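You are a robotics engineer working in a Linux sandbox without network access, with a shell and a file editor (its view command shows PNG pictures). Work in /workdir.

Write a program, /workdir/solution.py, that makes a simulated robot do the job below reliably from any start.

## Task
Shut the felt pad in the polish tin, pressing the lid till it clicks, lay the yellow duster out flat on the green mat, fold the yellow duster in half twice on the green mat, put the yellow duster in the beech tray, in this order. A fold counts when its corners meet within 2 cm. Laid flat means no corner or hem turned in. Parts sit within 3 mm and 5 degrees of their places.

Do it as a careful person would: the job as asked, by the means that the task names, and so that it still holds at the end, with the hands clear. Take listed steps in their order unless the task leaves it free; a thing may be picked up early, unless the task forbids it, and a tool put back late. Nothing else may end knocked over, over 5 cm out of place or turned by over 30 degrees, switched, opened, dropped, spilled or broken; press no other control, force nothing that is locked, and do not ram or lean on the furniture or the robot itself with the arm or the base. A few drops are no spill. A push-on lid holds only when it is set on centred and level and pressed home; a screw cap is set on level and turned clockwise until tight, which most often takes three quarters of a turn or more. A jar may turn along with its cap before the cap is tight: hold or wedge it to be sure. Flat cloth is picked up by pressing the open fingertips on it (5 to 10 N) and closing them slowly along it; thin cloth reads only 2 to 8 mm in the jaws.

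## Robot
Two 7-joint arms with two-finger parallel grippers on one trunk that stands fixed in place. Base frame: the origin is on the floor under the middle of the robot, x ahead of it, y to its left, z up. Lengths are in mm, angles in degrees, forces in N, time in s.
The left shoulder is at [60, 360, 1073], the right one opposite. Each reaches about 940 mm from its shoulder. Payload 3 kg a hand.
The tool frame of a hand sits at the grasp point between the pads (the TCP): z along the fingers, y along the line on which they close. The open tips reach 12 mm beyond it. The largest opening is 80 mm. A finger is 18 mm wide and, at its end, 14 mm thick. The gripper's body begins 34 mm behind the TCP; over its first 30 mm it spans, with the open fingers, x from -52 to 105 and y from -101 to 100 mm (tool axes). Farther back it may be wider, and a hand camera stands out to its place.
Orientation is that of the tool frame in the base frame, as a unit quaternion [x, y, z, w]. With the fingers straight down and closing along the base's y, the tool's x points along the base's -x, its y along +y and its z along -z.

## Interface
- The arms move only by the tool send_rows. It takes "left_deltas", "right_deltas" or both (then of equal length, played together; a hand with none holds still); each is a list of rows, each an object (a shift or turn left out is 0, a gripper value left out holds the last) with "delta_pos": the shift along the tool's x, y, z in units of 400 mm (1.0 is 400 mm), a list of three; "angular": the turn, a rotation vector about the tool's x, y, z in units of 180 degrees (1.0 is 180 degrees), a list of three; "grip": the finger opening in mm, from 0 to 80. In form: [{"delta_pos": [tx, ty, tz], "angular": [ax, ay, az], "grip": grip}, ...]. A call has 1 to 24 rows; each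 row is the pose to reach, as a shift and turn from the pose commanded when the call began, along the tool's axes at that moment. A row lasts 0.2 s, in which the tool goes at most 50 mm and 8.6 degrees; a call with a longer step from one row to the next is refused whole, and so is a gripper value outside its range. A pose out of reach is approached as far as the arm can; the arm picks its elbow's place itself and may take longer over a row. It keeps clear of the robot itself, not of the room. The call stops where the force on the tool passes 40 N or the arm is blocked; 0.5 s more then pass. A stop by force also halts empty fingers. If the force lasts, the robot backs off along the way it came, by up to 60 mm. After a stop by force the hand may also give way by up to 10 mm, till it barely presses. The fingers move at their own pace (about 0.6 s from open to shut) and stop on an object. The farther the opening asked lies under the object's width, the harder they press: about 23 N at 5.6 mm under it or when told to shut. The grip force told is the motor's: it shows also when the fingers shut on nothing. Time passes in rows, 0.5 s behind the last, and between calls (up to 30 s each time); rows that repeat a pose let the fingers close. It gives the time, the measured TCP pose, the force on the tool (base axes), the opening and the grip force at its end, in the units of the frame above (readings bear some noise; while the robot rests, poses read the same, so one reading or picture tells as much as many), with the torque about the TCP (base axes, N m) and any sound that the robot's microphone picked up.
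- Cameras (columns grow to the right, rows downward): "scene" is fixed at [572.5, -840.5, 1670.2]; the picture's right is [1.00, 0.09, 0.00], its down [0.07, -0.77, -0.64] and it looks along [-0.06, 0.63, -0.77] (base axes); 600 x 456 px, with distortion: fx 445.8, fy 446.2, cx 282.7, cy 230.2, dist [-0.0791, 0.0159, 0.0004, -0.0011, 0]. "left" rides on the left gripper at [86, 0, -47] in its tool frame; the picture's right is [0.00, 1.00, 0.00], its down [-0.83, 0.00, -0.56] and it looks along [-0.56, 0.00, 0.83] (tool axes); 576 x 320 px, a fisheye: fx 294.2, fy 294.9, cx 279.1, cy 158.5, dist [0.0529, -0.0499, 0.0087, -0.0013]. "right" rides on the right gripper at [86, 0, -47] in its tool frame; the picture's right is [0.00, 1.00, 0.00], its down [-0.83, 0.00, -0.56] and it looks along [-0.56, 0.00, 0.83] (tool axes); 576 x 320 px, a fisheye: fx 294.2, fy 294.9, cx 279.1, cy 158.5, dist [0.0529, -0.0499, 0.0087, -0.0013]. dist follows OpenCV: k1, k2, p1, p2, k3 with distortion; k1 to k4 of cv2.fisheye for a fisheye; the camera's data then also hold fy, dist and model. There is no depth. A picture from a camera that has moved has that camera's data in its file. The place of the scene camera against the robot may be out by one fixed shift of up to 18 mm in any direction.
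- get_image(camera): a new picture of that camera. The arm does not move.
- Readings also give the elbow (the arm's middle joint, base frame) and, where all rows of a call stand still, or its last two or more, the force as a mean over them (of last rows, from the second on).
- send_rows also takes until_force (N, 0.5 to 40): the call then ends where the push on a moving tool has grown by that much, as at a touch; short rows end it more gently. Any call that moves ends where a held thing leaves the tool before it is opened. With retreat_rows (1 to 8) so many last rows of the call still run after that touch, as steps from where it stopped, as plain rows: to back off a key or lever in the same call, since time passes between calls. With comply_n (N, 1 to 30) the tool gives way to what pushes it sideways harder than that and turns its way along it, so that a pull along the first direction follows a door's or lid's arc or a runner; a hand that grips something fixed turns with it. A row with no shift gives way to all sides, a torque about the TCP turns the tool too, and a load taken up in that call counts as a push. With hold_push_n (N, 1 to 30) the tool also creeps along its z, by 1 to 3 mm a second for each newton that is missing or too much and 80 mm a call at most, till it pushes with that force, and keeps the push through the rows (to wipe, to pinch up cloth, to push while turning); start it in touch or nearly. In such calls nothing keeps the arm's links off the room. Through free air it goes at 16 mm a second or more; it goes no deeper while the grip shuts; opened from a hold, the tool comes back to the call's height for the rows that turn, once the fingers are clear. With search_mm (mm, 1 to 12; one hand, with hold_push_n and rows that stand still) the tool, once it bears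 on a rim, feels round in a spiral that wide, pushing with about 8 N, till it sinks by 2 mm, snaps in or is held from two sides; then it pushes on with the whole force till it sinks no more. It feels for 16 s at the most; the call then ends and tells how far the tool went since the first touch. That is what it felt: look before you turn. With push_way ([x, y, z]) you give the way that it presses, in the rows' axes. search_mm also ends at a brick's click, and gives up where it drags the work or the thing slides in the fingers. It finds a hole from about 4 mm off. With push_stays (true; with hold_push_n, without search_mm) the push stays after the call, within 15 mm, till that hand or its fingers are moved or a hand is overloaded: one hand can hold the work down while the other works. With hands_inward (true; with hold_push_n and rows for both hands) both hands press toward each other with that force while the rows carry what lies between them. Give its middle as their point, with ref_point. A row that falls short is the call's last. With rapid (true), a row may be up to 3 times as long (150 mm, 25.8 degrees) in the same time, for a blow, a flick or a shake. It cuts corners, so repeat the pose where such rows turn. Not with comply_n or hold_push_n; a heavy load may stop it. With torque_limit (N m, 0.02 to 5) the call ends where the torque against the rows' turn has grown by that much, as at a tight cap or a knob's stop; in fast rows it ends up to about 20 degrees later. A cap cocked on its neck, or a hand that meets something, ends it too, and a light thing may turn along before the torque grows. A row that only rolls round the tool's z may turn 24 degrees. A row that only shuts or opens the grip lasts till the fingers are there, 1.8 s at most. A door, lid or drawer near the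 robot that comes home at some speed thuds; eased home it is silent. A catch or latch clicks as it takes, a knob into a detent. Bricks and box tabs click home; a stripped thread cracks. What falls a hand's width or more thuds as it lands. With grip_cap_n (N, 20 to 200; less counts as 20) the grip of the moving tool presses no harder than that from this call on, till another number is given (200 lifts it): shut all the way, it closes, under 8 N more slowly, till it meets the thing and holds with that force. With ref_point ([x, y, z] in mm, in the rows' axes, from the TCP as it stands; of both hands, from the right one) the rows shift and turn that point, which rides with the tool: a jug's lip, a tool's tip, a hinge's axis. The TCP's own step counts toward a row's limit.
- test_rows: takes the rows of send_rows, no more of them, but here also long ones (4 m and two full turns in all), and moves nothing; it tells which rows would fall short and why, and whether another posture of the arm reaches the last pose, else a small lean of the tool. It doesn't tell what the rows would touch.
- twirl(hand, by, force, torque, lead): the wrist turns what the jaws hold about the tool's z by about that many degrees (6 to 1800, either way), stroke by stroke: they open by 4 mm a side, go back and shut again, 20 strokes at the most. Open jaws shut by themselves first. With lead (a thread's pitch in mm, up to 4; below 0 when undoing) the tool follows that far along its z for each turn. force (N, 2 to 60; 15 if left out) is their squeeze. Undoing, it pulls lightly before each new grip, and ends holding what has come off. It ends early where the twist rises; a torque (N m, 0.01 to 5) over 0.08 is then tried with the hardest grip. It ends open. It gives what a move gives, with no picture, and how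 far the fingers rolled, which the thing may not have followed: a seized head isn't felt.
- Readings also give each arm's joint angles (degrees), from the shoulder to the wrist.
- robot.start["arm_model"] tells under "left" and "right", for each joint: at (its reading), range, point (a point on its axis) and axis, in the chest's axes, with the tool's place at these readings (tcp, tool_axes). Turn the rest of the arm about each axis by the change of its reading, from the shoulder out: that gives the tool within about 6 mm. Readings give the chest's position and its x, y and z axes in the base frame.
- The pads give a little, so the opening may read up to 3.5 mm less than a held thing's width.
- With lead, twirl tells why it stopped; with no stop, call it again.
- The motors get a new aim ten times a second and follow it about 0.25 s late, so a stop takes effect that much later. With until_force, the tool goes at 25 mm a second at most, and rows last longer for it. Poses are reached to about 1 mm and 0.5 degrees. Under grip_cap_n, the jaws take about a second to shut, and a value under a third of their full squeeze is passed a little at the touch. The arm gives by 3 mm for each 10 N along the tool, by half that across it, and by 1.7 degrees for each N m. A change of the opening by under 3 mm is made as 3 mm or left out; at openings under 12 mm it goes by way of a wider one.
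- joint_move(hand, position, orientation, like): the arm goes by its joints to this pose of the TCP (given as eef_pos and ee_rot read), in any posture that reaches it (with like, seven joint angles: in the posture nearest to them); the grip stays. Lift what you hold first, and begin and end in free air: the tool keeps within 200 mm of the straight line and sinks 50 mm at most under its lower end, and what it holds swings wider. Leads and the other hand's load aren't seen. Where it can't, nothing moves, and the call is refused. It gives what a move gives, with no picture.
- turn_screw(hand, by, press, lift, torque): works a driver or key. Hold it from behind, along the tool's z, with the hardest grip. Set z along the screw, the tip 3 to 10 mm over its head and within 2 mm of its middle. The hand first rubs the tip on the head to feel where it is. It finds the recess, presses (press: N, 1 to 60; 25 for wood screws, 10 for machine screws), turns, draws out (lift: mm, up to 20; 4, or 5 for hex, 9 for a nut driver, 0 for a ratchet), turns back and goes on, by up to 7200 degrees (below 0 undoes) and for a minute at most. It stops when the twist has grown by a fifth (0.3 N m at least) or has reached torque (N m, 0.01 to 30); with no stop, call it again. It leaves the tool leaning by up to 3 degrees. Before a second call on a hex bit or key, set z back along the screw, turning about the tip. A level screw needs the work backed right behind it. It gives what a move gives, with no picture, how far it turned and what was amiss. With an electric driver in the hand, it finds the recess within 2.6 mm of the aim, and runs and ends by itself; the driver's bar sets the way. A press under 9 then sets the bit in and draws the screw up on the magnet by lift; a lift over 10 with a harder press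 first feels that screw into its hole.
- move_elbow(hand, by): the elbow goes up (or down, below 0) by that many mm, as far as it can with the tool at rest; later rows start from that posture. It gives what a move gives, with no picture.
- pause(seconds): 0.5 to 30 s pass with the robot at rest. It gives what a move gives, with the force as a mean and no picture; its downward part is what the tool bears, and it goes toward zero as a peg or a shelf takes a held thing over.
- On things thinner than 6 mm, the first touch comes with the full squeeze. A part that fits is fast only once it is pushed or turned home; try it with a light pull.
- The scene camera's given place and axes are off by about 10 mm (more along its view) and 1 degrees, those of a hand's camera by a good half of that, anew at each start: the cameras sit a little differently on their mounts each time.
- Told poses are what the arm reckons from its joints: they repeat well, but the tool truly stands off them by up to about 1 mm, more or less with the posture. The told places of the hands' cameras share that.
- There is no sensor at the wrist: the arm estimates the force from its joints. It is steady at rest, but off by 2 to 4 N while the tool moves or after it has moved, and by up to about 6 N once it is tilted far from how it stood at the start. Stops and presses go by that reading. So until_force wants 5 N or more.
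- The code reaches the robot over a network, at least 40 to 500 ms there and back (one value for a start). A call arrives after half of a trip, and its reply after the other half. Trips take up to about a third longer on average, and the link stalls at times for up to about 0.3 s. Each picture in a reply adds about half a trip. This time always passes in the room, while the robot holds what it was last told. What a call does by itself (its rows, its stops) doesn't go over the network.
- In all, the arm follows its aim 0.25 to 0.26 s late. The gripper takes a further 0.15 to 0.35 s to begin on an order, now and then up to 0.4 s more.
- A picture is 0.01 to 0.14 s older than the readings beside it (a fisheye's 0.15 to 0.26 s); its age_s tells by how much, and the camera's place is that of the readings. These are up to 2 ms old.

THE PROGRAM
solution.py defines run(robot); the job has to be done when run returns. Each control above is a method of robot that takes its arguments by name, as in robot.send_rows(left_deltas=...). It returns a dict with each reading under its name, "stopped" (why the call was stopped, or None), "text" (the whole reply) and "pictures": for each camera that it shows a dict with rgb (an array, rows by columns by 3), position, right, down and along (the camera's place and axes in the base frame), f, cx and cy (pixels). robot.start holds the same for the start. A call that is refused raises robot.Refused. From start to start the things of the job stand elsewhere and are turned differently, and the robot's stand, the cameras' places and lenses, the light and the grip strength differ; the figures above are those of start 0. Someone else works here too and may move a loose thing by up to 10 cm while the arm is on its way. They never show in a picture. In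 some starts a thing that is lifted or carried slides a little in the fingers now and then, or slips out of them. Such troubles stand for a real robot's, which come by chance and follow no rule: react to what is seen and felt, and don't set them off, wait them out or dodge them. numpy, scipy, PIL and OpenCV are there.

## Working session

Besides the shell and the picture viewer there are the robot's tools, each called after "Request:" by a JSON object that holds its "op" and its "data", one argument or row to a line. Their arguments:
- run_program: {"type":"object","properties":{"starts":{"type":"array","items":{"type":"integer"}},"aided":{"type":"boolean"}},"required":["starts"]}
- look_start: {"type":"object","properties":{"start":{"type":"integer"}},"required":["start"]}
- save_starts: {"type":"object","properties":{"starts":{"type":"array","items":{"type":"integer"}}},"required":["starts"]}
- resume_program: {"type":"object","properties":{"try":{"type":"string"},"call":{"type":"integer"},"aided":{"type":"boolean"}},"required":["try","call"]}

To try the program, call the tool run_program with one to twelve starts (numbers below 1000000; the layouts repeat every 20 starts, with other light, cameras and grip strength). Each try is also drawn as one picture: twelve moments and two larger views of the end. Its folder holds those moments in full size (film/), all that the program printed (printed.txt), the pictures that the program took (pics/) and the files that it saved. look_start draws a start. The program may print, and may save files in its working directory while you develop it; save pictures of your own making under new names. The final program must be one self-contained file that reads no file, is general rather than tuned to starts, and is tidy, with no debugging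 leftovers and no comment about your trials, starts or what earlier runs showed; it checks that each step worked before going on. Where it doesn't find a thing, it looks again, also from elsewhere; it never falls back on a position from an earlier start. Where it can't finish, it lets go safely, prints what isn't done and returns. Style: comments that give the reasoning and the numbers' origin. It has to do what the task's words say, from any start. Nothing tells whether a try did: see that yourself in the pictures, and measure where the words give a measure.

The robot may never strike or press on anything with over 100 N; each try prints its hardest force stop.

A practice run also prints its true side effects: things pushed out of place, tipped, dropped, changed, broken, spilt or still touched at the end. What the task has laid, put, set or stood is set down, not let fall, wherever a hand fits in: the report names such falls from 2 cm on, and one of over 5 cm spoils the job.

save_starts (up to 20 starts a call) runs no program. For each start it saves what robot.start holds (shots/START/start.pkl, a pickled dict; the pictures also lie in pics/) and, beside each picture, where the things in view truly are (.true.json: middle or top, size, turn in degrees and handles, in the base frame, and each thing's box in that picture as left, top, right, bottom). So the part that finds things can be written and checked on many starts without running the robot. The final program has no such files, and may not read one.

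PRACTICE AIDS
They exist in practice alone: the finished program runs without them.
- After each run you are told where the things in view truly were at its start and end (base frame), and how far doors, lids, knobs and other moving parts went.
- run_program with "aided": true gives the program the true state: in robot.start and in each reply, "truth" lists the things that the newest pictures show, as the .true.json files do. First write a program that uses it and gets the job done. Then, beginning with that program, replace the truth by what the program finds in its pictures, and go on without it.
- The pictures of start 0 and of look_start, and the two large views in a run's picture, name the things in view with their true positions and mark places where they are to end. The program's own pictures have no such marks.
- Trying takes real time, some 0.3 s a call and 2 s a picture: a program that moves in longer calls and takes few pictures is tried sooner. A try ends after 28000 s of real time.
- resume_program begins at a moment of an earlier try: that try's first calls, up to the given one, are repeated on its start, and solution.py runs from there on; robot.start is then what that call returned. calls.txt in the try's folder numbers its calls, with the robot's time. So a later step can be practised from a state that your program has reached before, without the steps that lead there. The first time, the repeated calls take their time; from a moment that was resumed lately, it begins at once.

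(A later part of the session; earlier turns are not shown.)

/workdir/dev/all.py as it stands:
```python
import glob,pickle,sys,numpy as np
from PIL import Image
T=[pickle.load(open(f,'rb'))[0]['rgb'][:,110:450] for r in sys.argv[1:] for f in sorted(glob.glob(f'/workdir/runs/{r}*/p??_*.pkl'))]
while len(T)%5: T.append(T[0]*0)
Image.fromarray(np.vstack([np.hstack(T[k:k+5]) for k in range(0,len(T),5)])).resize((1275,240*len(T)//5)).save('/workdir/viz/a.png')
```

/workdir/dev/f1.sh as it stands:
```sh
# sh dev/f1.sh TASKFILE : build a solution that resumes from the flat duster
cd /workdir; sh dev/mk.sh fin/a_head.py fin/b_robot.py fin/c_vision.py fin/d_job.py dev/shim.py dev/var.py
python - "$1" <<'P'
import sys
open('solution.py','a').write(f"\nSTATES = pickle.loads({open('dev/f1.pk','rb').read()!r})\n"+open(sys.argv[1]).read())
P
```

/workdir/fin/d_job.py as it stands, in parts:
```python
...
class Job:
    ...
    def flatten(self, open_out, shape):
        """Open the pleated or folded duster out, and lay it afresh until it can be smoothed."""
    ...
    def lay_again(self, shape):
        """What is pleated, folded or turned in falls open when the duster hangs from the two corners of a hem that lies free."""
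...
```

View /workdir/viz/a.png

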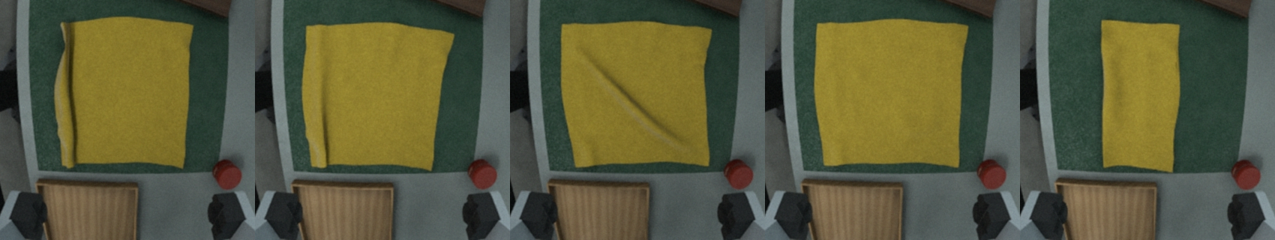

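```bash
cd /workdir && cat > /tmp/k8.py <<'P'
def TASK(job):
    job.flatten(lambda: job.lay_again('pleated'), 'pleated')
P
sh dev/f1.sh /tmp/k8.py
```

```text
(no output)
```

Request:
{"op": "resume_program", "data": {
  "try": "119_start399",
  "call": 202
}}

```text
start 399: the program ran to its end; ended at 429 s after 71 calls; force stops 0; side effects: none; picture: runs/126_start399/film.png
truly, at the start (base frame, mm): polish tin middle [762.0, -146.0, 760.0], turned -77.0 degrees; felt pad middle [617.0, -244.0, 749.0], turned 105.0 degrees; red tin lid middle [609.0, -365.0, 748.0], turned -1.0 degrees; yellow duster middle [522.0, 332.0, 764.0], its own corners [[398.0, 279.0, 761.0], [357.0, 342.0, 741.0], [648.0, 390.0, 773.0], [694.0, 317.0, 761.0]], 36% lying open; green mat top [538.0, 50.0, 740.0], turned -90.0 degrees; beech tray top [443.0, -187.0, 746.0], turned -94.0 degrees; beech tray middle [443.0, -187.0, 753.0], turned -94.0 degrees; polished walnut board middle [586.0, 320.0, 750.0], turned -105.0 degrees; raised ash panel middle [563.0, 535.0, 808.0], turned -90.0 degrees; raised ash panel middle [633.0, 535.0, 808.0], turned -90.0 degrees; oak end rail middle [418.0, 510.0, 750.0], turned -91.0 degrees
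truly, at the end (base frame, mm): polish tin middle [763.0, -146.0, 760.0], turned -77.0 degrees; red tin lid middle [763.0, -146.0, 778.0], turned 0.0 degrees; yellow duster middle [543.0, 22.0, 741.0], its own corners [[383.0, -132.0, 750.0], [386.0, 174.0, 742.0], [694.0, 176.0, 741.0], [691.0, -135.0, 741.0]], 100% lying open; green mat top [538.0, 50.0, 740.0], turned -90.0 degrees; beech tray top [442.0, -288.0, 746.0], turned -90.0 degrees; beech tray middle [442.0, -288.0, 753.0], turned -90.0 degrees
```

```bash
cd /workdir && python dev/all.py 126; sh dev/mk.sh fin/a_head.py fin/b_robot.py fin/c_vision.py fin/d_job.py; cp solution.py final_v127.py
```

```text
(no output)
```

View /workdir/viz/a.png

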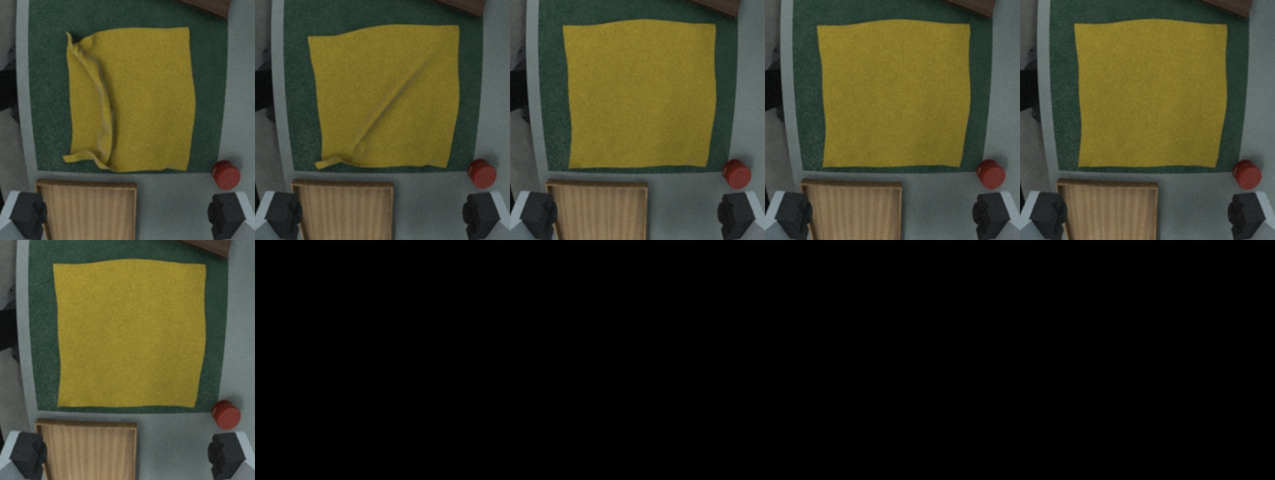

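```bash
cd /workdir && cat fin/a_head.py fin/b_robot.py fin/c_vision.py fin/d_job.py | cmp - solution.py && cmp solution.py final_v127.py && echo same && grep -c "pickle\|TASK" solution.py; ls -d runs/12[5-9]*
```

```text
same
0
runs/125_start399
runs/126_start399
```

Request:
{"op": "run_program", "data": {
  "starts": [410,411,412,413,414,415,416,417,418,419,425,429]
}}

```text
start 410: the program ran to its end; ended at 520 s after 316 calls; force stops 0; side effects: none; picture: runs/127_start410/film.png
truly, at the start (base frame, mm): polish tin middle [582.0, -373.0, 760.0], turned -51.0 degrees; felt pad middle [704.0, -296.0, 749.0], turned -123.0 degrees; red tin lid middle [755.0, -384.0, 748.0], turned 90.0 degrees; yellow duster middle [467.0, 292.0, 764.0], its own corners [[344.0, 233.0, 761.0], [297.0, 298.0, 759.0], [591.0, 354.0, 770.0], [639.0, 281.0, 761.0]], 37% lying open; green mat top [488.0, 0.0, 740.0], turned -90.0 degrees; beech tray top [407.0, -306.0, 746.0], turned -89.0 degrees; beech tray middle [407.0, -306.0, 753.0], turned -89.0 degrees; polished walnut board middle [490.0, 244.0, 750.0], turned -93.0 degrees; raised ash panel middle [583.0, 485.0, 808.0], turned -90.0 degrees; raised ash panel middle [513.0, 485.0, 808.0], turned -90.0 degrees
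truly, at the end (base frame, mm): polish tin middle [584.0, -374.0, 760.0], turned -51.0 degrees; red tin lid middle [584.0, -374.0, 778.0], turned 90.0 degrees; yellow duster middle [407.0, -308.0, 751.0], its own corners [[339.0, -389.0, 751.0], [333.0, -388.0, 750.0], [336.0, -383.0, 748.0], [340.0, -375.0, 747.0]], 27% lying open; green mat top [488.0, 0.0, 740.0], turned -90.0 degrees; beech tray top [406.0, -309.0, 746.0], turned -89.0 degrees; polished walnut board middle [490.0, 244.0, 750.0], turned -93.0 degrees; raised ash panel middle [513.0, 485.0, 808.0], turned -90.0 degrees; beech tray middle [406.0, -309.0, 753.0], turned -89.0 degrees; raised ash panel middle [583.0, 485.0, 808.0], turned -90.0 degrees; oak end rail middle [368.0, 460.0, 750.0], turned -91.0 degrees; oak double grooved rail middle [368.0, 530.0, 750.0], turned -88.0 degrees
Done.

start 411: the program ran to its end; ended at 509 s after 310 calls; force stops 0; side effects: none; picture: runs/127_start411/film.png
truly, at the start (base frame, mm): polish tin middle [725.0, -276.0, 760.0], turned 112.0 degrees; felt pad middle [642.0, -276.0, 749.0], turned 106.0 degrees; red tin lid middle [712.0, -372.0, 748.0], turned -146.0 degrees; yellow duster middle [521.0, 235.0, 763.0], its own corners [[398.0, 184.0, 753.0], [355.0, 250.0, 741.0], [648.0, 290.0, 773.0], [692.0, 215.0, 761.0]], 37% lying open; green mat top [538.0, -50.0, 740.0], turned -90.0 degrees; beech tray top [448.0, -391.0, 746.0], turned -90.0 degrees; polished walnut board middle [597.0, 223.0, 750.0], turned -93.0 degrees; raised ash panel middle [563.0, 435.0, 808.0], turned -90.0 degrees; raised ash panel middle [633.0, 435.0, 808.0], turned -90.0 degrees; beech tray middle [448.0, -391.0, 753.0], turned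 -90.0 degrees; oak end rail middle [418.0, 410.0, 750.0], turned -91.0 degrees
truly, at the end (base frame, mm): polish tin middle [726.0, -277.0, 760.0], turned 112.0 degrees; red tin lid middle [726.0, -277.0, 778.0], turned -147.0 degrees; yellow duster middle [450.0, -393.0, 751.0], its own corners [[377.0, -468.0, 752.0], [374.0, -468.0, 749.0], [374.0, -460.0, 749.0], [378.0, -455.0, 747.0]], 27% lying open; green mat top [538.0, -50.0, 740.0], turned -90.0 degrees; beech tray top [449.0, -392.0, 746.0], turned -90.0 degrees; polished walnut board middle [597.0, 223.0, 750.0], turned -93.0 degrees; raised ash panel middle [563.0, 435.0, 808.0], turned -90.0 degrees; oak end rail middle [418.0, 410.0, 750.0], turned -91.0 degrees; raised ash panel middle [633.0, 435.0, 808.0], turned -90.0 degrees; beech tray middle [449.0, -392.0, 753.0], turned -90.0 degrees; oak double grooved rail middle [418.0, 480.0, 750.0], turned -88.0 degrees; oak end rail middle [418.0, 550.0, 750.0], turned -85.0 degrees
Done.

start 412: the program ran to its end; ended at 525 s after 331 calls; force stops 0; side effects: none; picture: runs/127_start412/film.png
truly, at the start (base frame, mm): polish tin middle [669.0, -341.0, 760.0], turned -66.0 degrees; felt pad middle [711.0, -244.0, 749.0], turned 4.0 degrees; red tin lid middle [874.0, -262.0, 748.0], turned 30.0 degrees; yellow duster middle [575.0, 294.0, 764.0], its own corners [[454.0, 234.0, 761.0], [405.0, 297.0, 760.0], [698.0, 359.0, 764.0], [747.0, 288.0, 761.0]], 38% lying open; green mat top [588.0, 0.0, 740.0], turned -90.0 degrees; beech tray top [491.0, -263.0, 746.0], turned -92.0 degrees; polished walnut board middle [594.0, 248.0, 750.0], turned -95.0 degrees; beech tray middle [491.0, -263.0, 753.0],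 turned -92.0 degrees; raised ash panel middle [613.0, 485.0, 808.0], turned -90.0 degrees; raised ash panel middle [683.0, 485.0, 808.0], turned -90.0 degrees; oak end rail middle [468.0, 460.0, 750.0], turned -91.0 degrees
truly, at the end (base frame, mm): polish tin middle [669.0, -341.0, 760.0], turned -66.0 degrees; red tin lid middle [669.0, -341.0, 778.0], turned 25.0 degrees; yellow duster middle [493.0, -263.0, 751.0], its own corners [[415.0, -328.0, 752.0], [410.0, -329.0, 750.0], [410.0, -329.0, 748.0], [414.0, -322.0, 747.0]], 27% lying open; green mat top [588.0, 0.0, 740.0], turned -90.0 degrees; beech tray top [491.0, -263.0, 746.0], turned -92.0 degrees; polished walnut board middle [594.0, 248.0, 750.0], turned -95.0 degrees; oak end rail middle [468.0, 460.0, 750.0], turned -91.0 degrees; raised ash panel middle [613.0, 485.0, 808.0], turned -90.0 degrees; beech tray middle [491.0, -263.0, 753.0], turned -92.0 degrees; raised ash panel middle [683.0, 485.0, 808.0], turned -90.0 degrees; oak double grooved rail middle [468.0, 530.0, 750.0], turned -88.0 degrees; oak end rail middle [468.0, 600.0, 750.0], turned -85.0 degrees
Done.

start 413: the program ran to its end; ended at 594 s after 354 calls; force stops 0; side effects: none; picture: runs/127_start413/film.png
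truly, at the start (base frame, mm): polish tin middle [580.0, -451.0, 760.0], turned 165.0 degrees; felt pad middle [788.0, -269.0, 749.0], turned -94.0 degrees; red tin lid middle [877.0, -367.0, 748.0], turned -45.0 degrees; yellow duster middle [579.0, 232.0, 765.0], its own corners [[457.0, 172.0, 761.0], [407.0, 235.0, 761.0], [701.0, 296.0, 774.0], [750.0, 225.0, 758.0]], 37% lying open; green mat top [588.0, -50.0, 740.0], turned -90.0 degrees; beech tray top [590.0, -268.0, 746.0], turned -90.0 degrees; polished walnut board middle [553.0, 268.0, 750.0], turned -90.0 degrees
truly, at the end (base frame, mm): polish tin middle [580.0, -451.0, 760.0], turned 165.0 degrees; red tin lid middle [580.0, -451.0, 778.0], turned -44.0 degrees; yellow duster middle [587.0, -268.0, 751.0], its own corners [[517.0, -345.0, 752.0], [513.0, -345.0, 750.0], [517.0, -345.0, 748.0], [518.0, -340.0, 747.0]], 26% lying open; green mat top [588.0, -50.0, 740.0], turned -90.0 degrees; beech tray top [589.0, -270.0, 746.0], turned -90.0 degrees; polished walnut board middle [553.0, 268.0, 750.0], turned -90.0 degrees; raised ash panel middle [613.0, 435.0, 808.0], turned -90.0 degrees; oak end rail middle [468.0, 410.0, 750.0], turned -91.0 degrees; raised ash panel middle [683.0, 435.0, 808.0], turned -90.0 degrees; oak double grooved rail middle [468.0, 480.0, 750.0], turned -88.0 degrees; beech tray middle [589.0, -270.0, 753.0], turned -90.0 degrees; oak end rail middle [468.0, 550.0, 750.0], turned -85.0 degrees
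Done.

start 414: the program ran to its end; ended at 559 s after 324 calls; force stops 0; side effects: none; picture: runs/127_start414/film.png
truly, at the start (base frame, mm): polish tin middle [737.0, -304.0, 760.0], turned -5.0 degrees; felt pad middle [654.0, -307.0, 749.0], turned 3.0 degrees; red tin lid middle [792.0, -419.0, 748.0], turned -10.0 degrees; yellow duster middle [570.0, 238.0, 758.0], its own corners [[451.0, 179.0, 760.0], [400.0, 233.0, 741.0], [691.0, 305.0, 763.0], [742.0, 235.0, 761.0]], 36% lying open; green mat top [588.0, -50.0, 740.0], turned -90.0 degrees; beech tray top [494.0, -393.0, 746.0], turned -88.0 degrees; polished walnut board middle [652.0, 173.0, 750.0], turned -73.0 degrees; beech tray middle [494.0, -393.0, 753.0], turned -88.0 degrees; oak end rail middle [468.0, 410.0, 750.0], turned -91.0 degrees
truly, at the end (base frame, mm): polish tin middle [739.0, -305.0, 760.0], turned -5.0 degrees; red tin lid middle [739.0, -305.0, 778.0], turned -10.0 degrees; yellow duster middle [491.0, -393.0, 751.0], its own corners [[428.0, -470.0, 753.0], [418.0, -468.0, 749.0], [419.0, -472.0, 747.0], [418.0, -460.0, 747.0]], 27% lying open; green mat top [588.0, -50.0, 740.0], turned -90.0 degrees; beech tray top [493.0, -394.0, 746.0], turned -88.0 degrees; polished walnut board middle [651.0, 204.0, 750.0], turned -81.0 degrees; oak end rail middle [468.0, 410.0, 750.0], turned -91.0 degrees; raised ash panel middle [613.0, 435.0, 808.0], turned -90.0 degrees; beech tray middle [493.0, -394.0, 753.0], turned -88.0 degrees; raised ash panel middle [683.0, 435.0, 808.0], turned -90.0 degrees; oak double grooved rail middle [468.0, 480.0, 750.0], turned -88.0 degrees
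Done.

start 415: the program ran to its end; ended at 517 s after 334 calls; force stops 0; side effects: none; picture: runs/127_start415/film.png
truly, at the start (base frame, mm): polish tin middle [742.0, -420.0, 760.0], turned 54.0 degrees; felt pad middle [679.0, -532.0, 749.0], turned -67.0 degrees; red tin lid middle [745.0, -297.0, 748.0], turned -9.0 degrees; yellow duster middle [474.0, 195.0, 761.0], its own corners [[357.0, 127.0, 761.0], [303.0, 185.0, 761.0], [591.0, 265.0, 748.0], [645.0, 203.0, 760.0]], 37% lying open; green mat top [488.0, -100.0, 740.0], turned -90.0 degrees; beech tray top [456.0, -313.0, 746.0], turned -101.0 degrees; polished walnut board middle [459.0, 125.0, 750.0], turned -84.0 degrees; beech tray middle [456.0, -313.0, 753.0], turned -101.0 degrees; raised ash panel middle [583.0, 385.0, 808.0], turned -90.0 degrees; raised ash panel middle [513.0, 385.0, 808.0], turned -90.0 degrees; oak end rail middle [368.0, 360.0, 750.0], turned -91.0 degrees
truly, at the end (base frame, mm): polish tin middle [743.0, -419.0, 760.0], turned 55.0 degrees; red tin lid middle [743.0, -419.0, 778.0], turned -8.0 degrees; yellow duster middle [459.0, -314.0, 751.0], its own corners [[375.0, -369.0, 754.0], [371.0, -368.0, 751.0], [370.0, -374.0, 747.0], [372.0, -366.0, 747.0]], 27% lying open; green mat top [488.0, -100.0, 740.0], turned -90.0 degrees; beech tray top [455.0, -314.0, 746.0], turned -101.0 degrees; polished walnut board middle [462.0, 143.0, 750.0], turned -87.0 degrees; raised ash panel middle [513.0, 385.0, 808.0], turned -90.0 degrees; raised ash panel middle [583.0, 385.0, 808.0], turned -90.0 degrees; oak end rail middle [368.0, 360.0, 750.0], turned -91.0 degrees; beech tray middle [455.0, -314.0, 753.0], turned -101.0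 degrees; oak double grooved rail middle [368.0, 430.0, 750.0], turned -88.0 degrees; oak end rail middle [368.0, 500.0, 750.0], turned -85.0 degrees
Done.

start 416: the program ran to its end; ended at 531 s after 325 calls; force stops 0; side effects: none; picture: runs/127_start416/film.png
truly, at the start (base frame, mm): polish tin middle [648.0, -215.0, 760.0], turned -13.0 degrees; felt pad middle [780.0, -264.0, 749.0], turned -86.0 degrees; red tin lid middle [673.0, -340.0, 748.0], turned -44.0 degrees; yellow duster middle [518.0, 285.0, 759.0], its own corners [[402.0, 223.0, 741.0], [348.0, 291.0, 741.0], [641.0, 346.0, 773.0], [689.0, 275.0, 761.0]], 37% lying open; green mat top [538.0, 0.0, 740.0], turned -90.0 degrees; beech tray top [455.0, -246.0, 746.0], turned -99.0 degrees; beech tray middle [455.0, -246.0, 753.0], turned -99.0 degrees; polished walnut board middle [659.0, 307.0, 750.0], turned -94.0 degrees; raised ash panel middle [563.0, 485.0, 808.0], turned -90.0 degrees; raised ash panel middle [633.0, 485.0, 808.0], turned -90.0 degrees; oak end rail middle [418.0, 460.0, 750.0], turned -91.0 degrees
truly, at the end (base frame, mm): polish tin middle [649.0, -215.0, 760.0], turned -13.0 degrees; red tin lid middle [649.0, -215.0, 778.0], turned -41.0 degrees; yellow duster middle [460.0, -245.0, 751.0], its own corners [[378.0, -305.0, 752.0], [374.0, -303.0, 751.0], [372.0, -306.0, 749.0], [375.0, -299.0, 747.0]], 27% lying open; green mat top [538.0, 0.0, 740.0], turned -90.0 degrees; beech tray top [454.0, -246.0, 746.0], turned -99.0 degrees; raised ash panel middle [563.0, 485.0, 808.0], turned -90.0 degrees; polished walnut board middle [659.0, 307.0, 750.0], turned -94.0 degrees; oak end rail middle [418.0, 460.0, 750.0], turned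 -91.0 degrees; raised ash panel middle [633.0, 485.0, 808.0], turned -90.0 degrees; beech tray middle [454.0, -246.0, 753.0], turned -99.0 degrees; oak double grooved rail middle [418.0, 530.0, 750.0], turned -88.0 degrees; oak end rail middle [418.0, 600.0, 750.0], turned -85.0 degrees
Done.

start 417: the program ran to its end; ended at 557 s after 330 calls; force stops 0; side effects: none; picture: runs/127_start417/film.png
truly, at the start (base frame, mm): polish tin middle [813.0, -56.0, 760.0], turned 125.0 degrees; felt pad middle [731.0, -190.0, 749.0], turned -73.0 degrees; red tin lid middle [673.0, -357.0, 748.0], turned 119.0 degrees; yellow duster middle [567.0, 391.0, 764.0], its own corners [[447.0, 329.0, 761.0], [397.0, 391.0, 761.0], [690.0, 456.0, 773.0], [740.0, 387.0, 761.0]], 38% lying open; green mat top [588.0, 100.0, 740.0], turned -90.0 degrees; beech tray top [522.0, -141.0, 746.0], turned -108.0 degrees; polished walnut board middle [573.0, 358.0, 750.0], turned -75.0 degrees; beech tray middle [522.0, -141.0, 753.0], turned -108.0 degrees; oak end rail middle [468.0, 560.0, 750.0], turned -91.0 degrees; raised ash panel middle [613.0, 585.0, 808.0], turned -90.0 degrees
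truly, at the end (base frame, mm): polish tin middle [815.0, -57.0, 760.0], turned 124.0 degrees; red tin lid middle [815.0, -57.0, 778.0], turned 115.0 degrees; yellow duster middle [523.0, -141.0, 751.0], its own corners [[430.0, -190.0, 751.0], [427.0, -185.0, 749.0], [426.0, -181.0, 748.0], [430.0, -175.0, 747.0]], 27% lying open; green mat top [588.0, 100.0, 740.0], turned -90.0 degrees; beech tray top [522.0, -142.0, 746.0], turned -108.0 degrees; polished walnut board middle [574.0, 366.0, 750.0], turned -77.0 degrees; oak end rail middle [468.0, 560.0, 750.0], turned -91.0 degrees; raised ash panel middle [613.0, 585.0, 808.0], turned -90.0 degrees; raised ash panel middle [683.0, 585.0, 808.0], turned -90.0 degrees; beech tray middle [522.0, -142.0, 753.0], turned -108.0 degrees; oak double grooved rail middle [468.0, 630.0, 750.0], turned -88.0 degrees; oak end rail middle [468.0, 700.0, 750.0], turned -85.0 degrees
Done.

start 418: the program ran to its end; ended at 556 s after 329 calls; force stops 0; side effects: none; picture: runs/127_start418/film.png
truly, at the start (base frame, mm): polish tin middle [766.0, -279.0, 760.0], turned -110.0 degrees; felt pad middle [866.0, -290.0, 749.0], turned 103.0 degrees; red tin lid middle [770.0, -467.0, 748.0], turned -6.0 degrees; yellow duster middle [572.0, 242.0, 764.0], its own corners [[452.0, 181.0, 761.0], [408.0, 244.0, 743.0], [694.0, 308.0, 773.0], [744.0, 237.0, 761.0]], 37% lying open; green mat top [588.0, -50.0, 740.0], turned -90.0 degrees; beech tray top [537.0, -312.0, 746.0], turned -89.0 degrees; polished walnut board middle [618.0, 251.0, 750.0], turned -80.0 degrees; beech tray middle [537.0, -312.0, 753.0], turned -89.0 degrees; raised ash panel middle [613.0, 435.0, 808.0], turned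 -90.0 degrees; raised ash panel middle [683.0, 435.0, 808.0], turned -90.0 degrees; oak end rail middle [468.0, 410.0, 750.0], turned -91.0 degrees
truly, at the end (base frame, mm): polish tin middle [768.0, -278.0, 760.0], turned -110.0 degrees; red tin lid middle [768.0, -278.0, 778.0], turned -12.0 degrees; yellow duster middle [536.0, -310.0, 750.0], its own corners [[468.0, -388.0, 754.0], [464.0, -387.0, 751.0], [462.0, -387.0, 747.0], [466.0, -380.0, 747.0]], 28% lying open; green mat top [588.0, -50.0, 740.0], turned -90.0 degrees; beech tray top [537.0, -311.0, 746.0], turned -89.0 degrees; polished walnut board middle [618.0, 251.0, 750.0], turned -80.0 degrees; oak end rail middle [468.0, 410.0, 750.0], turned -91.0 degrees; raised ash panel middle [613.0, 435.0, 808.0], turned -90.0 degrees; beech tray middle [537.0, -311.0, 753.0], turned -89.0 degrees; raised ash panel middle [683.0, 435.0, 808.0], turned -90.0 degrees; oak double grooved rail middle [468.0, 480.0, 750.0], turned -88.0 degrees; oak end rail middle [468.0, 550.0, 750.0], turned -85.0 degrees
Done.

start 419: the program ran to its end; ended at 500 s after 320 calls; force stops 0; side effects: none; picture: runs/127_start419/film.png
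truly, at the start (base frame, mm): polish tin middle [762.0, -146.0, 760.0], turned -77.0 degrees; felt pad middle [617.0, -244.0, 749.0], turned 105.0 degrees; red tin lid middle [609.0, -365.0, 748.0], turned -1.0 degrees; yellow duster middle [522.0, 332.0, 764.0], its own corners [[398.0, 279.0, 761.0], [357.0, 342.0, 741.0], [648.0, 390.0, 773.0], [694.0, 317.0, 761.0]], 36% lying open; green mat top [538.0, 50.0, 740.0], turned -90.0 degrees; beech tray top [443.0, -187.0, 746.0], turned -94.0 degrees; beech tray middle [443.0, -187.0, 753.0], turned -94.0 degrees; polished walnut board middle [586.0, 320.0, 750.0], turned -105.0 degrees; raised ash panel middle [563.0, 535.0, 808.0], turned -90.0 degrees; raised ash panel middle [633.0, 535.0, 808.0], turned -90.0 degrees
truly, at the end (base frame, mm): polish tin middle [764.0, -145.0, 760.0], turned -77.0 degrees; red tin lid middle [764.0, -145.0, 778.0], turned -4.0 degrees; yellow duster middle [445.0, -185.0, 751.0], its own corners [[368.0, -254.0, 752.0], [363.0, -252.0, 750.0], [364.0, -252.0, 748.0], [365.0, -242.0, 747.0]], 27% lying open; green mat top [538.0, 50.0, 740.0], turned -90.0 degrees; beech tray top [443.0, -187.0, 746.0], turned -94.0 degrees; polished walnut board middle [586.0, 320.0, 750.0], turned -105.0 degrees; raised ash panel middle [563.0, 535.0, 808.0], turned -90.0 degrees; oak end rail middle [418.0, 510.0, 750.0], turned -91.0 degrees; raised ash panel middle [633.0, 535.0, 808.0], turned -90.0 degrees; beech tray middle [443.0, -187.0, 753.0], turned -94.0 degrees; oak double grooved rail middle [418.0, 580.0, 750.0], turned -88.0 degrees; oak end rail middle [418.0, 650.0, 750.0], turned -85.0 degrees
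Done.

start 425: the program ran to its end; ended at 599 s after 324 calls; force stops 0; side effects: none; picture: runs/127_start425/film.png
truly, at the start (base frame, mm): polish tin middle [670.0, -219.0, 760.0], turned 33.0 degrees; felt pad middle [609.0, -334.0, 749.0], turned -135.0 degrees; red tin lid middle [762.0, -253.0, 748.0], turned 176.0 degrees; yellow duster middle [522.0, 335.0, 763.0], its own corners [[396.0, 284.0, 761.0], [358.0, 348.0, 741.0], [648.0, 390.0, 774.0], [693.0, 316.0, 761.0]], 37% lying open; green mat top [538.0, 50.0, 740.0], turned -90.0 degrees; beech tray top [443.0, -268.0, 746.0], turned -88.0 degrees; beech tray middle [443.0, -268.0, 753.0], turned -88.0 degrees; polished walnut board middle [587.0, 302.0, 750.0], turned -75.0 degrees; raised ash panel middle [563.0, 535.0, 808.0], turned -90.0 degrees; raised ash panel middle [633.0, 535.0, 808.0], turned -90.0 degrees
truly, at the end (base frame, mm): polish tin middle [670.0, -218.0, 760.0], turned 33.0 degrees; red tin lid middle [670.0, -218.0, 778.0], turned 180.0 degrees; yellow duster middle [445.0, -266.0, 751.0], its own corners [[371.0, -337.0, 752.0], [367.0, -335.0, 750.0], [366.0, -341.0, 748.0], [369.0, -332.0, 747.0]], 27% lying open; green mat top [538.0, 50.0, 740.0], turned -90.0 degrees; beech tray top [441.0, -269.0, 746.0], turned -89.0 degrees; polished walnut board middle [588.0, 313.0, 750.0], turned -78.0 degrees; raised ash panel middle [563.0, 535.0, 808.0], turned -90.0 degrees; beech tray middle [441.0, -269.0, 753.0], turned -89.0 degrees; oak end rail middle [418.0, 510.0, 750.0], turned -91.0 degrees; raised ash panel middle [633.0, 535.0, 808.0], turned -90.0 degrees; oak double grooved rail middle [418.0, 580.0, 750.0], turned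 -88.0 degrees
Done.

start 429: the program ran to its end; ended at 589 s after 339 calls; force stops 0; side effects: none; picture: runs/127_start429/film.png
truly, at the start (base frame, mm): polish tin middle [825.0, -203.0, 760.0], turned 124.0 degrees; felt pad middle [877.0, -328.0, 749.0], turned 42.0 degrees; red tin lid middle [808.0, -505.0, 748.0], turned -78.0 degrees; yellow duster middle [567.0, 180.0, 759.0], its own corners [[451.0, 121.0, 741.0], [397.0, 184.0, 741.0], [690.0, 242.0, 772.0], [739.0, 171.0, 761.0]], 37% lying open; green mat top [588.0, -100.0, 740.0], turned -90.0 degrees; beech tray top [521.0, -360.0, 746.0], turned -72.0 degrees; polished walnut board middle [701.0, 149.0, 750.0], turned -95.0 degrees; raised ash panel middle [613.0, 385.0, 808.0], turned -90.0 degrees; raised ash panel middle [683.0, 385.0, 808.0], turned -90.0 degrees; oak end rail middle [468.0, 360.0, 750.0], turned -91.0 degrees; oak double grooved rail middle [468.0, 430.0, 750.0], turned -88.0 degrees
truly, at the end (base frame, mm): polish tin middle [826.0, -203.0, 760.0], turned 124.0 degrees; red tin lid middle [826.0, -203.0, 778.0], turned -72.0 degrees; yellow duster middle [518.0, -364.0, 751.0], its own corners [[467.0, -448.0, 754.0], [461.0, -448.0, 752.0], [464.0, -454.0, 749.0], [466.0, -450.0, 747.0]], 28% lying open; green mat top [588.0, -100.0, 740.0], turned -90.0 degrees; beech tray top [520.0, -360.0, 746.0], turned -73.0 degrees; polished walnut board middle [701.0, 149.0, 750.0], turned -95.0 degrees; oak end rail middle [468.0, 360.0, 750.0], turned -91.0 degrees; raised ash panel middle [613.0, 385.0, 808.0], turned -90.0 degrees; beech tray middle [520.0, -360.0, 753.0], turned -73.0 degrees; raised ash panel middle [683.0, 385.0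, 808.0], turned -90.0 degrees; oak double grooved rail middle [468.0, 430.0, 750.0], turned -88.0 degrees
Done.
```

```bash
cd /workdir && cmp solution.py final_v127.py && wc -l solution.py && python dev/audit.py 127; ls viz/audit.png
```

```text
1401 solution.py
127_start410 | 1.00 sides [303, 301, 309, 301] inmat 22 | 0.51 sides [315, 151, 312, 148] inmat 19 | 0.26 sides [153, 153, 157, 153] inmat 98 | 0.28 sides [165, 159, 157, 151]
127_start411 | 1.01 sides [303, 303, 306, 301] inmat 40 | 0.52 sides [316, 148, 309, 150] inmat 37 | 0.27 sides [154, 153, 159, 153] inmat 52 | 0.23 sides [144, 162, 132, 150]
127_start412 | 0.99 sides [300, 304, 307, 303] inmat 14 | 0.51 sides [315, 153, 309, 150] inmat 13 | 0.26 sides [157, 154, 154, 148] inmat 93 | 0.28 sides [160, 153, 158, 159]
127_start413 | 1.01 sides [303, 304, 309, 304] inmat 30 | 0.52 sides [312, 151, 312, 150] inmat 24 | 0.27 sides [162, 150, 151, 154] inmat 42 | 0.27 sides [157, 157, 161, 153]
127_start414 | 1.00 sides [303, 303, 309, 300] inmat 16 | 0.51 sides [315, 151, 310, 147] inmat 13 | 0.27 sides [163, 156, 154, 151] inmat 58 | 0.24 sides [135, 160, 139, 160]
127_start415 | 0.99 sides [301, 304, 309, 303] inmat 14 | 0.51 sides [313, 153, 312, 147] inmat 12 | 0.27 sides [160, 157, 154, 150] inmat 60 | 0.28 sides [158, 154, 161, 163]
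127_start416 | 1.00 sides [301, 306, 307, 303] inmat 27 | 0.51 sides [312, 153, 309, 148] inmat 26 | 0.27 sides [159, 157, 154, 151] inmat 98 | 0.28 sides [159, 156, 163, 163]
127_start417 | 1.00 sides [304, 304, 307, 300] inmat 18 | 0.52 sides [312, 154, 312, 147] inmat 14 | 0.26 sides [157, 151, 157, 151] inmat 63 | 0.28 sides [163, 154, 162, 157]
127_start418 | 1.00 sides [304, 304, 310, 301] inmat 32 | 0.51 sides [316, 153, 312, 148] inmat 26 | 0.26 sides [157, 154, 153, 153] inmat 45 | 0.28 sides [157, 156, 160, 156]
127_start419 | 1.01 sides [306, 304, 310, 301] inmat 14 | 0.52 sides [316, 153, 310, 150] inmat 10 | 0.26 sides [157, 151, 154, 151] inmat 92 | 0.28 sides [159, 154, 161, 152]
127_start425 | 1.00 sides [304, 303, 309, 300] inmat 16 | 0.52 sides [313, 153, 310, 148] inmat 14 | 0.27 sides [159, 159, 153, 151] inmat 96 | 0.28 sides [157, 156, 159, 165]
127_start429 | 0.99 sides [301, 304, 307, 303] inmat 19 | 0.51 sides [310, 153, 309, 147] inmat 19 | 0.27 sides [160, 154, 153, 150] inmat 57 | 0.28 sides [156, 149, 161, 161]
viz/audit.png
```

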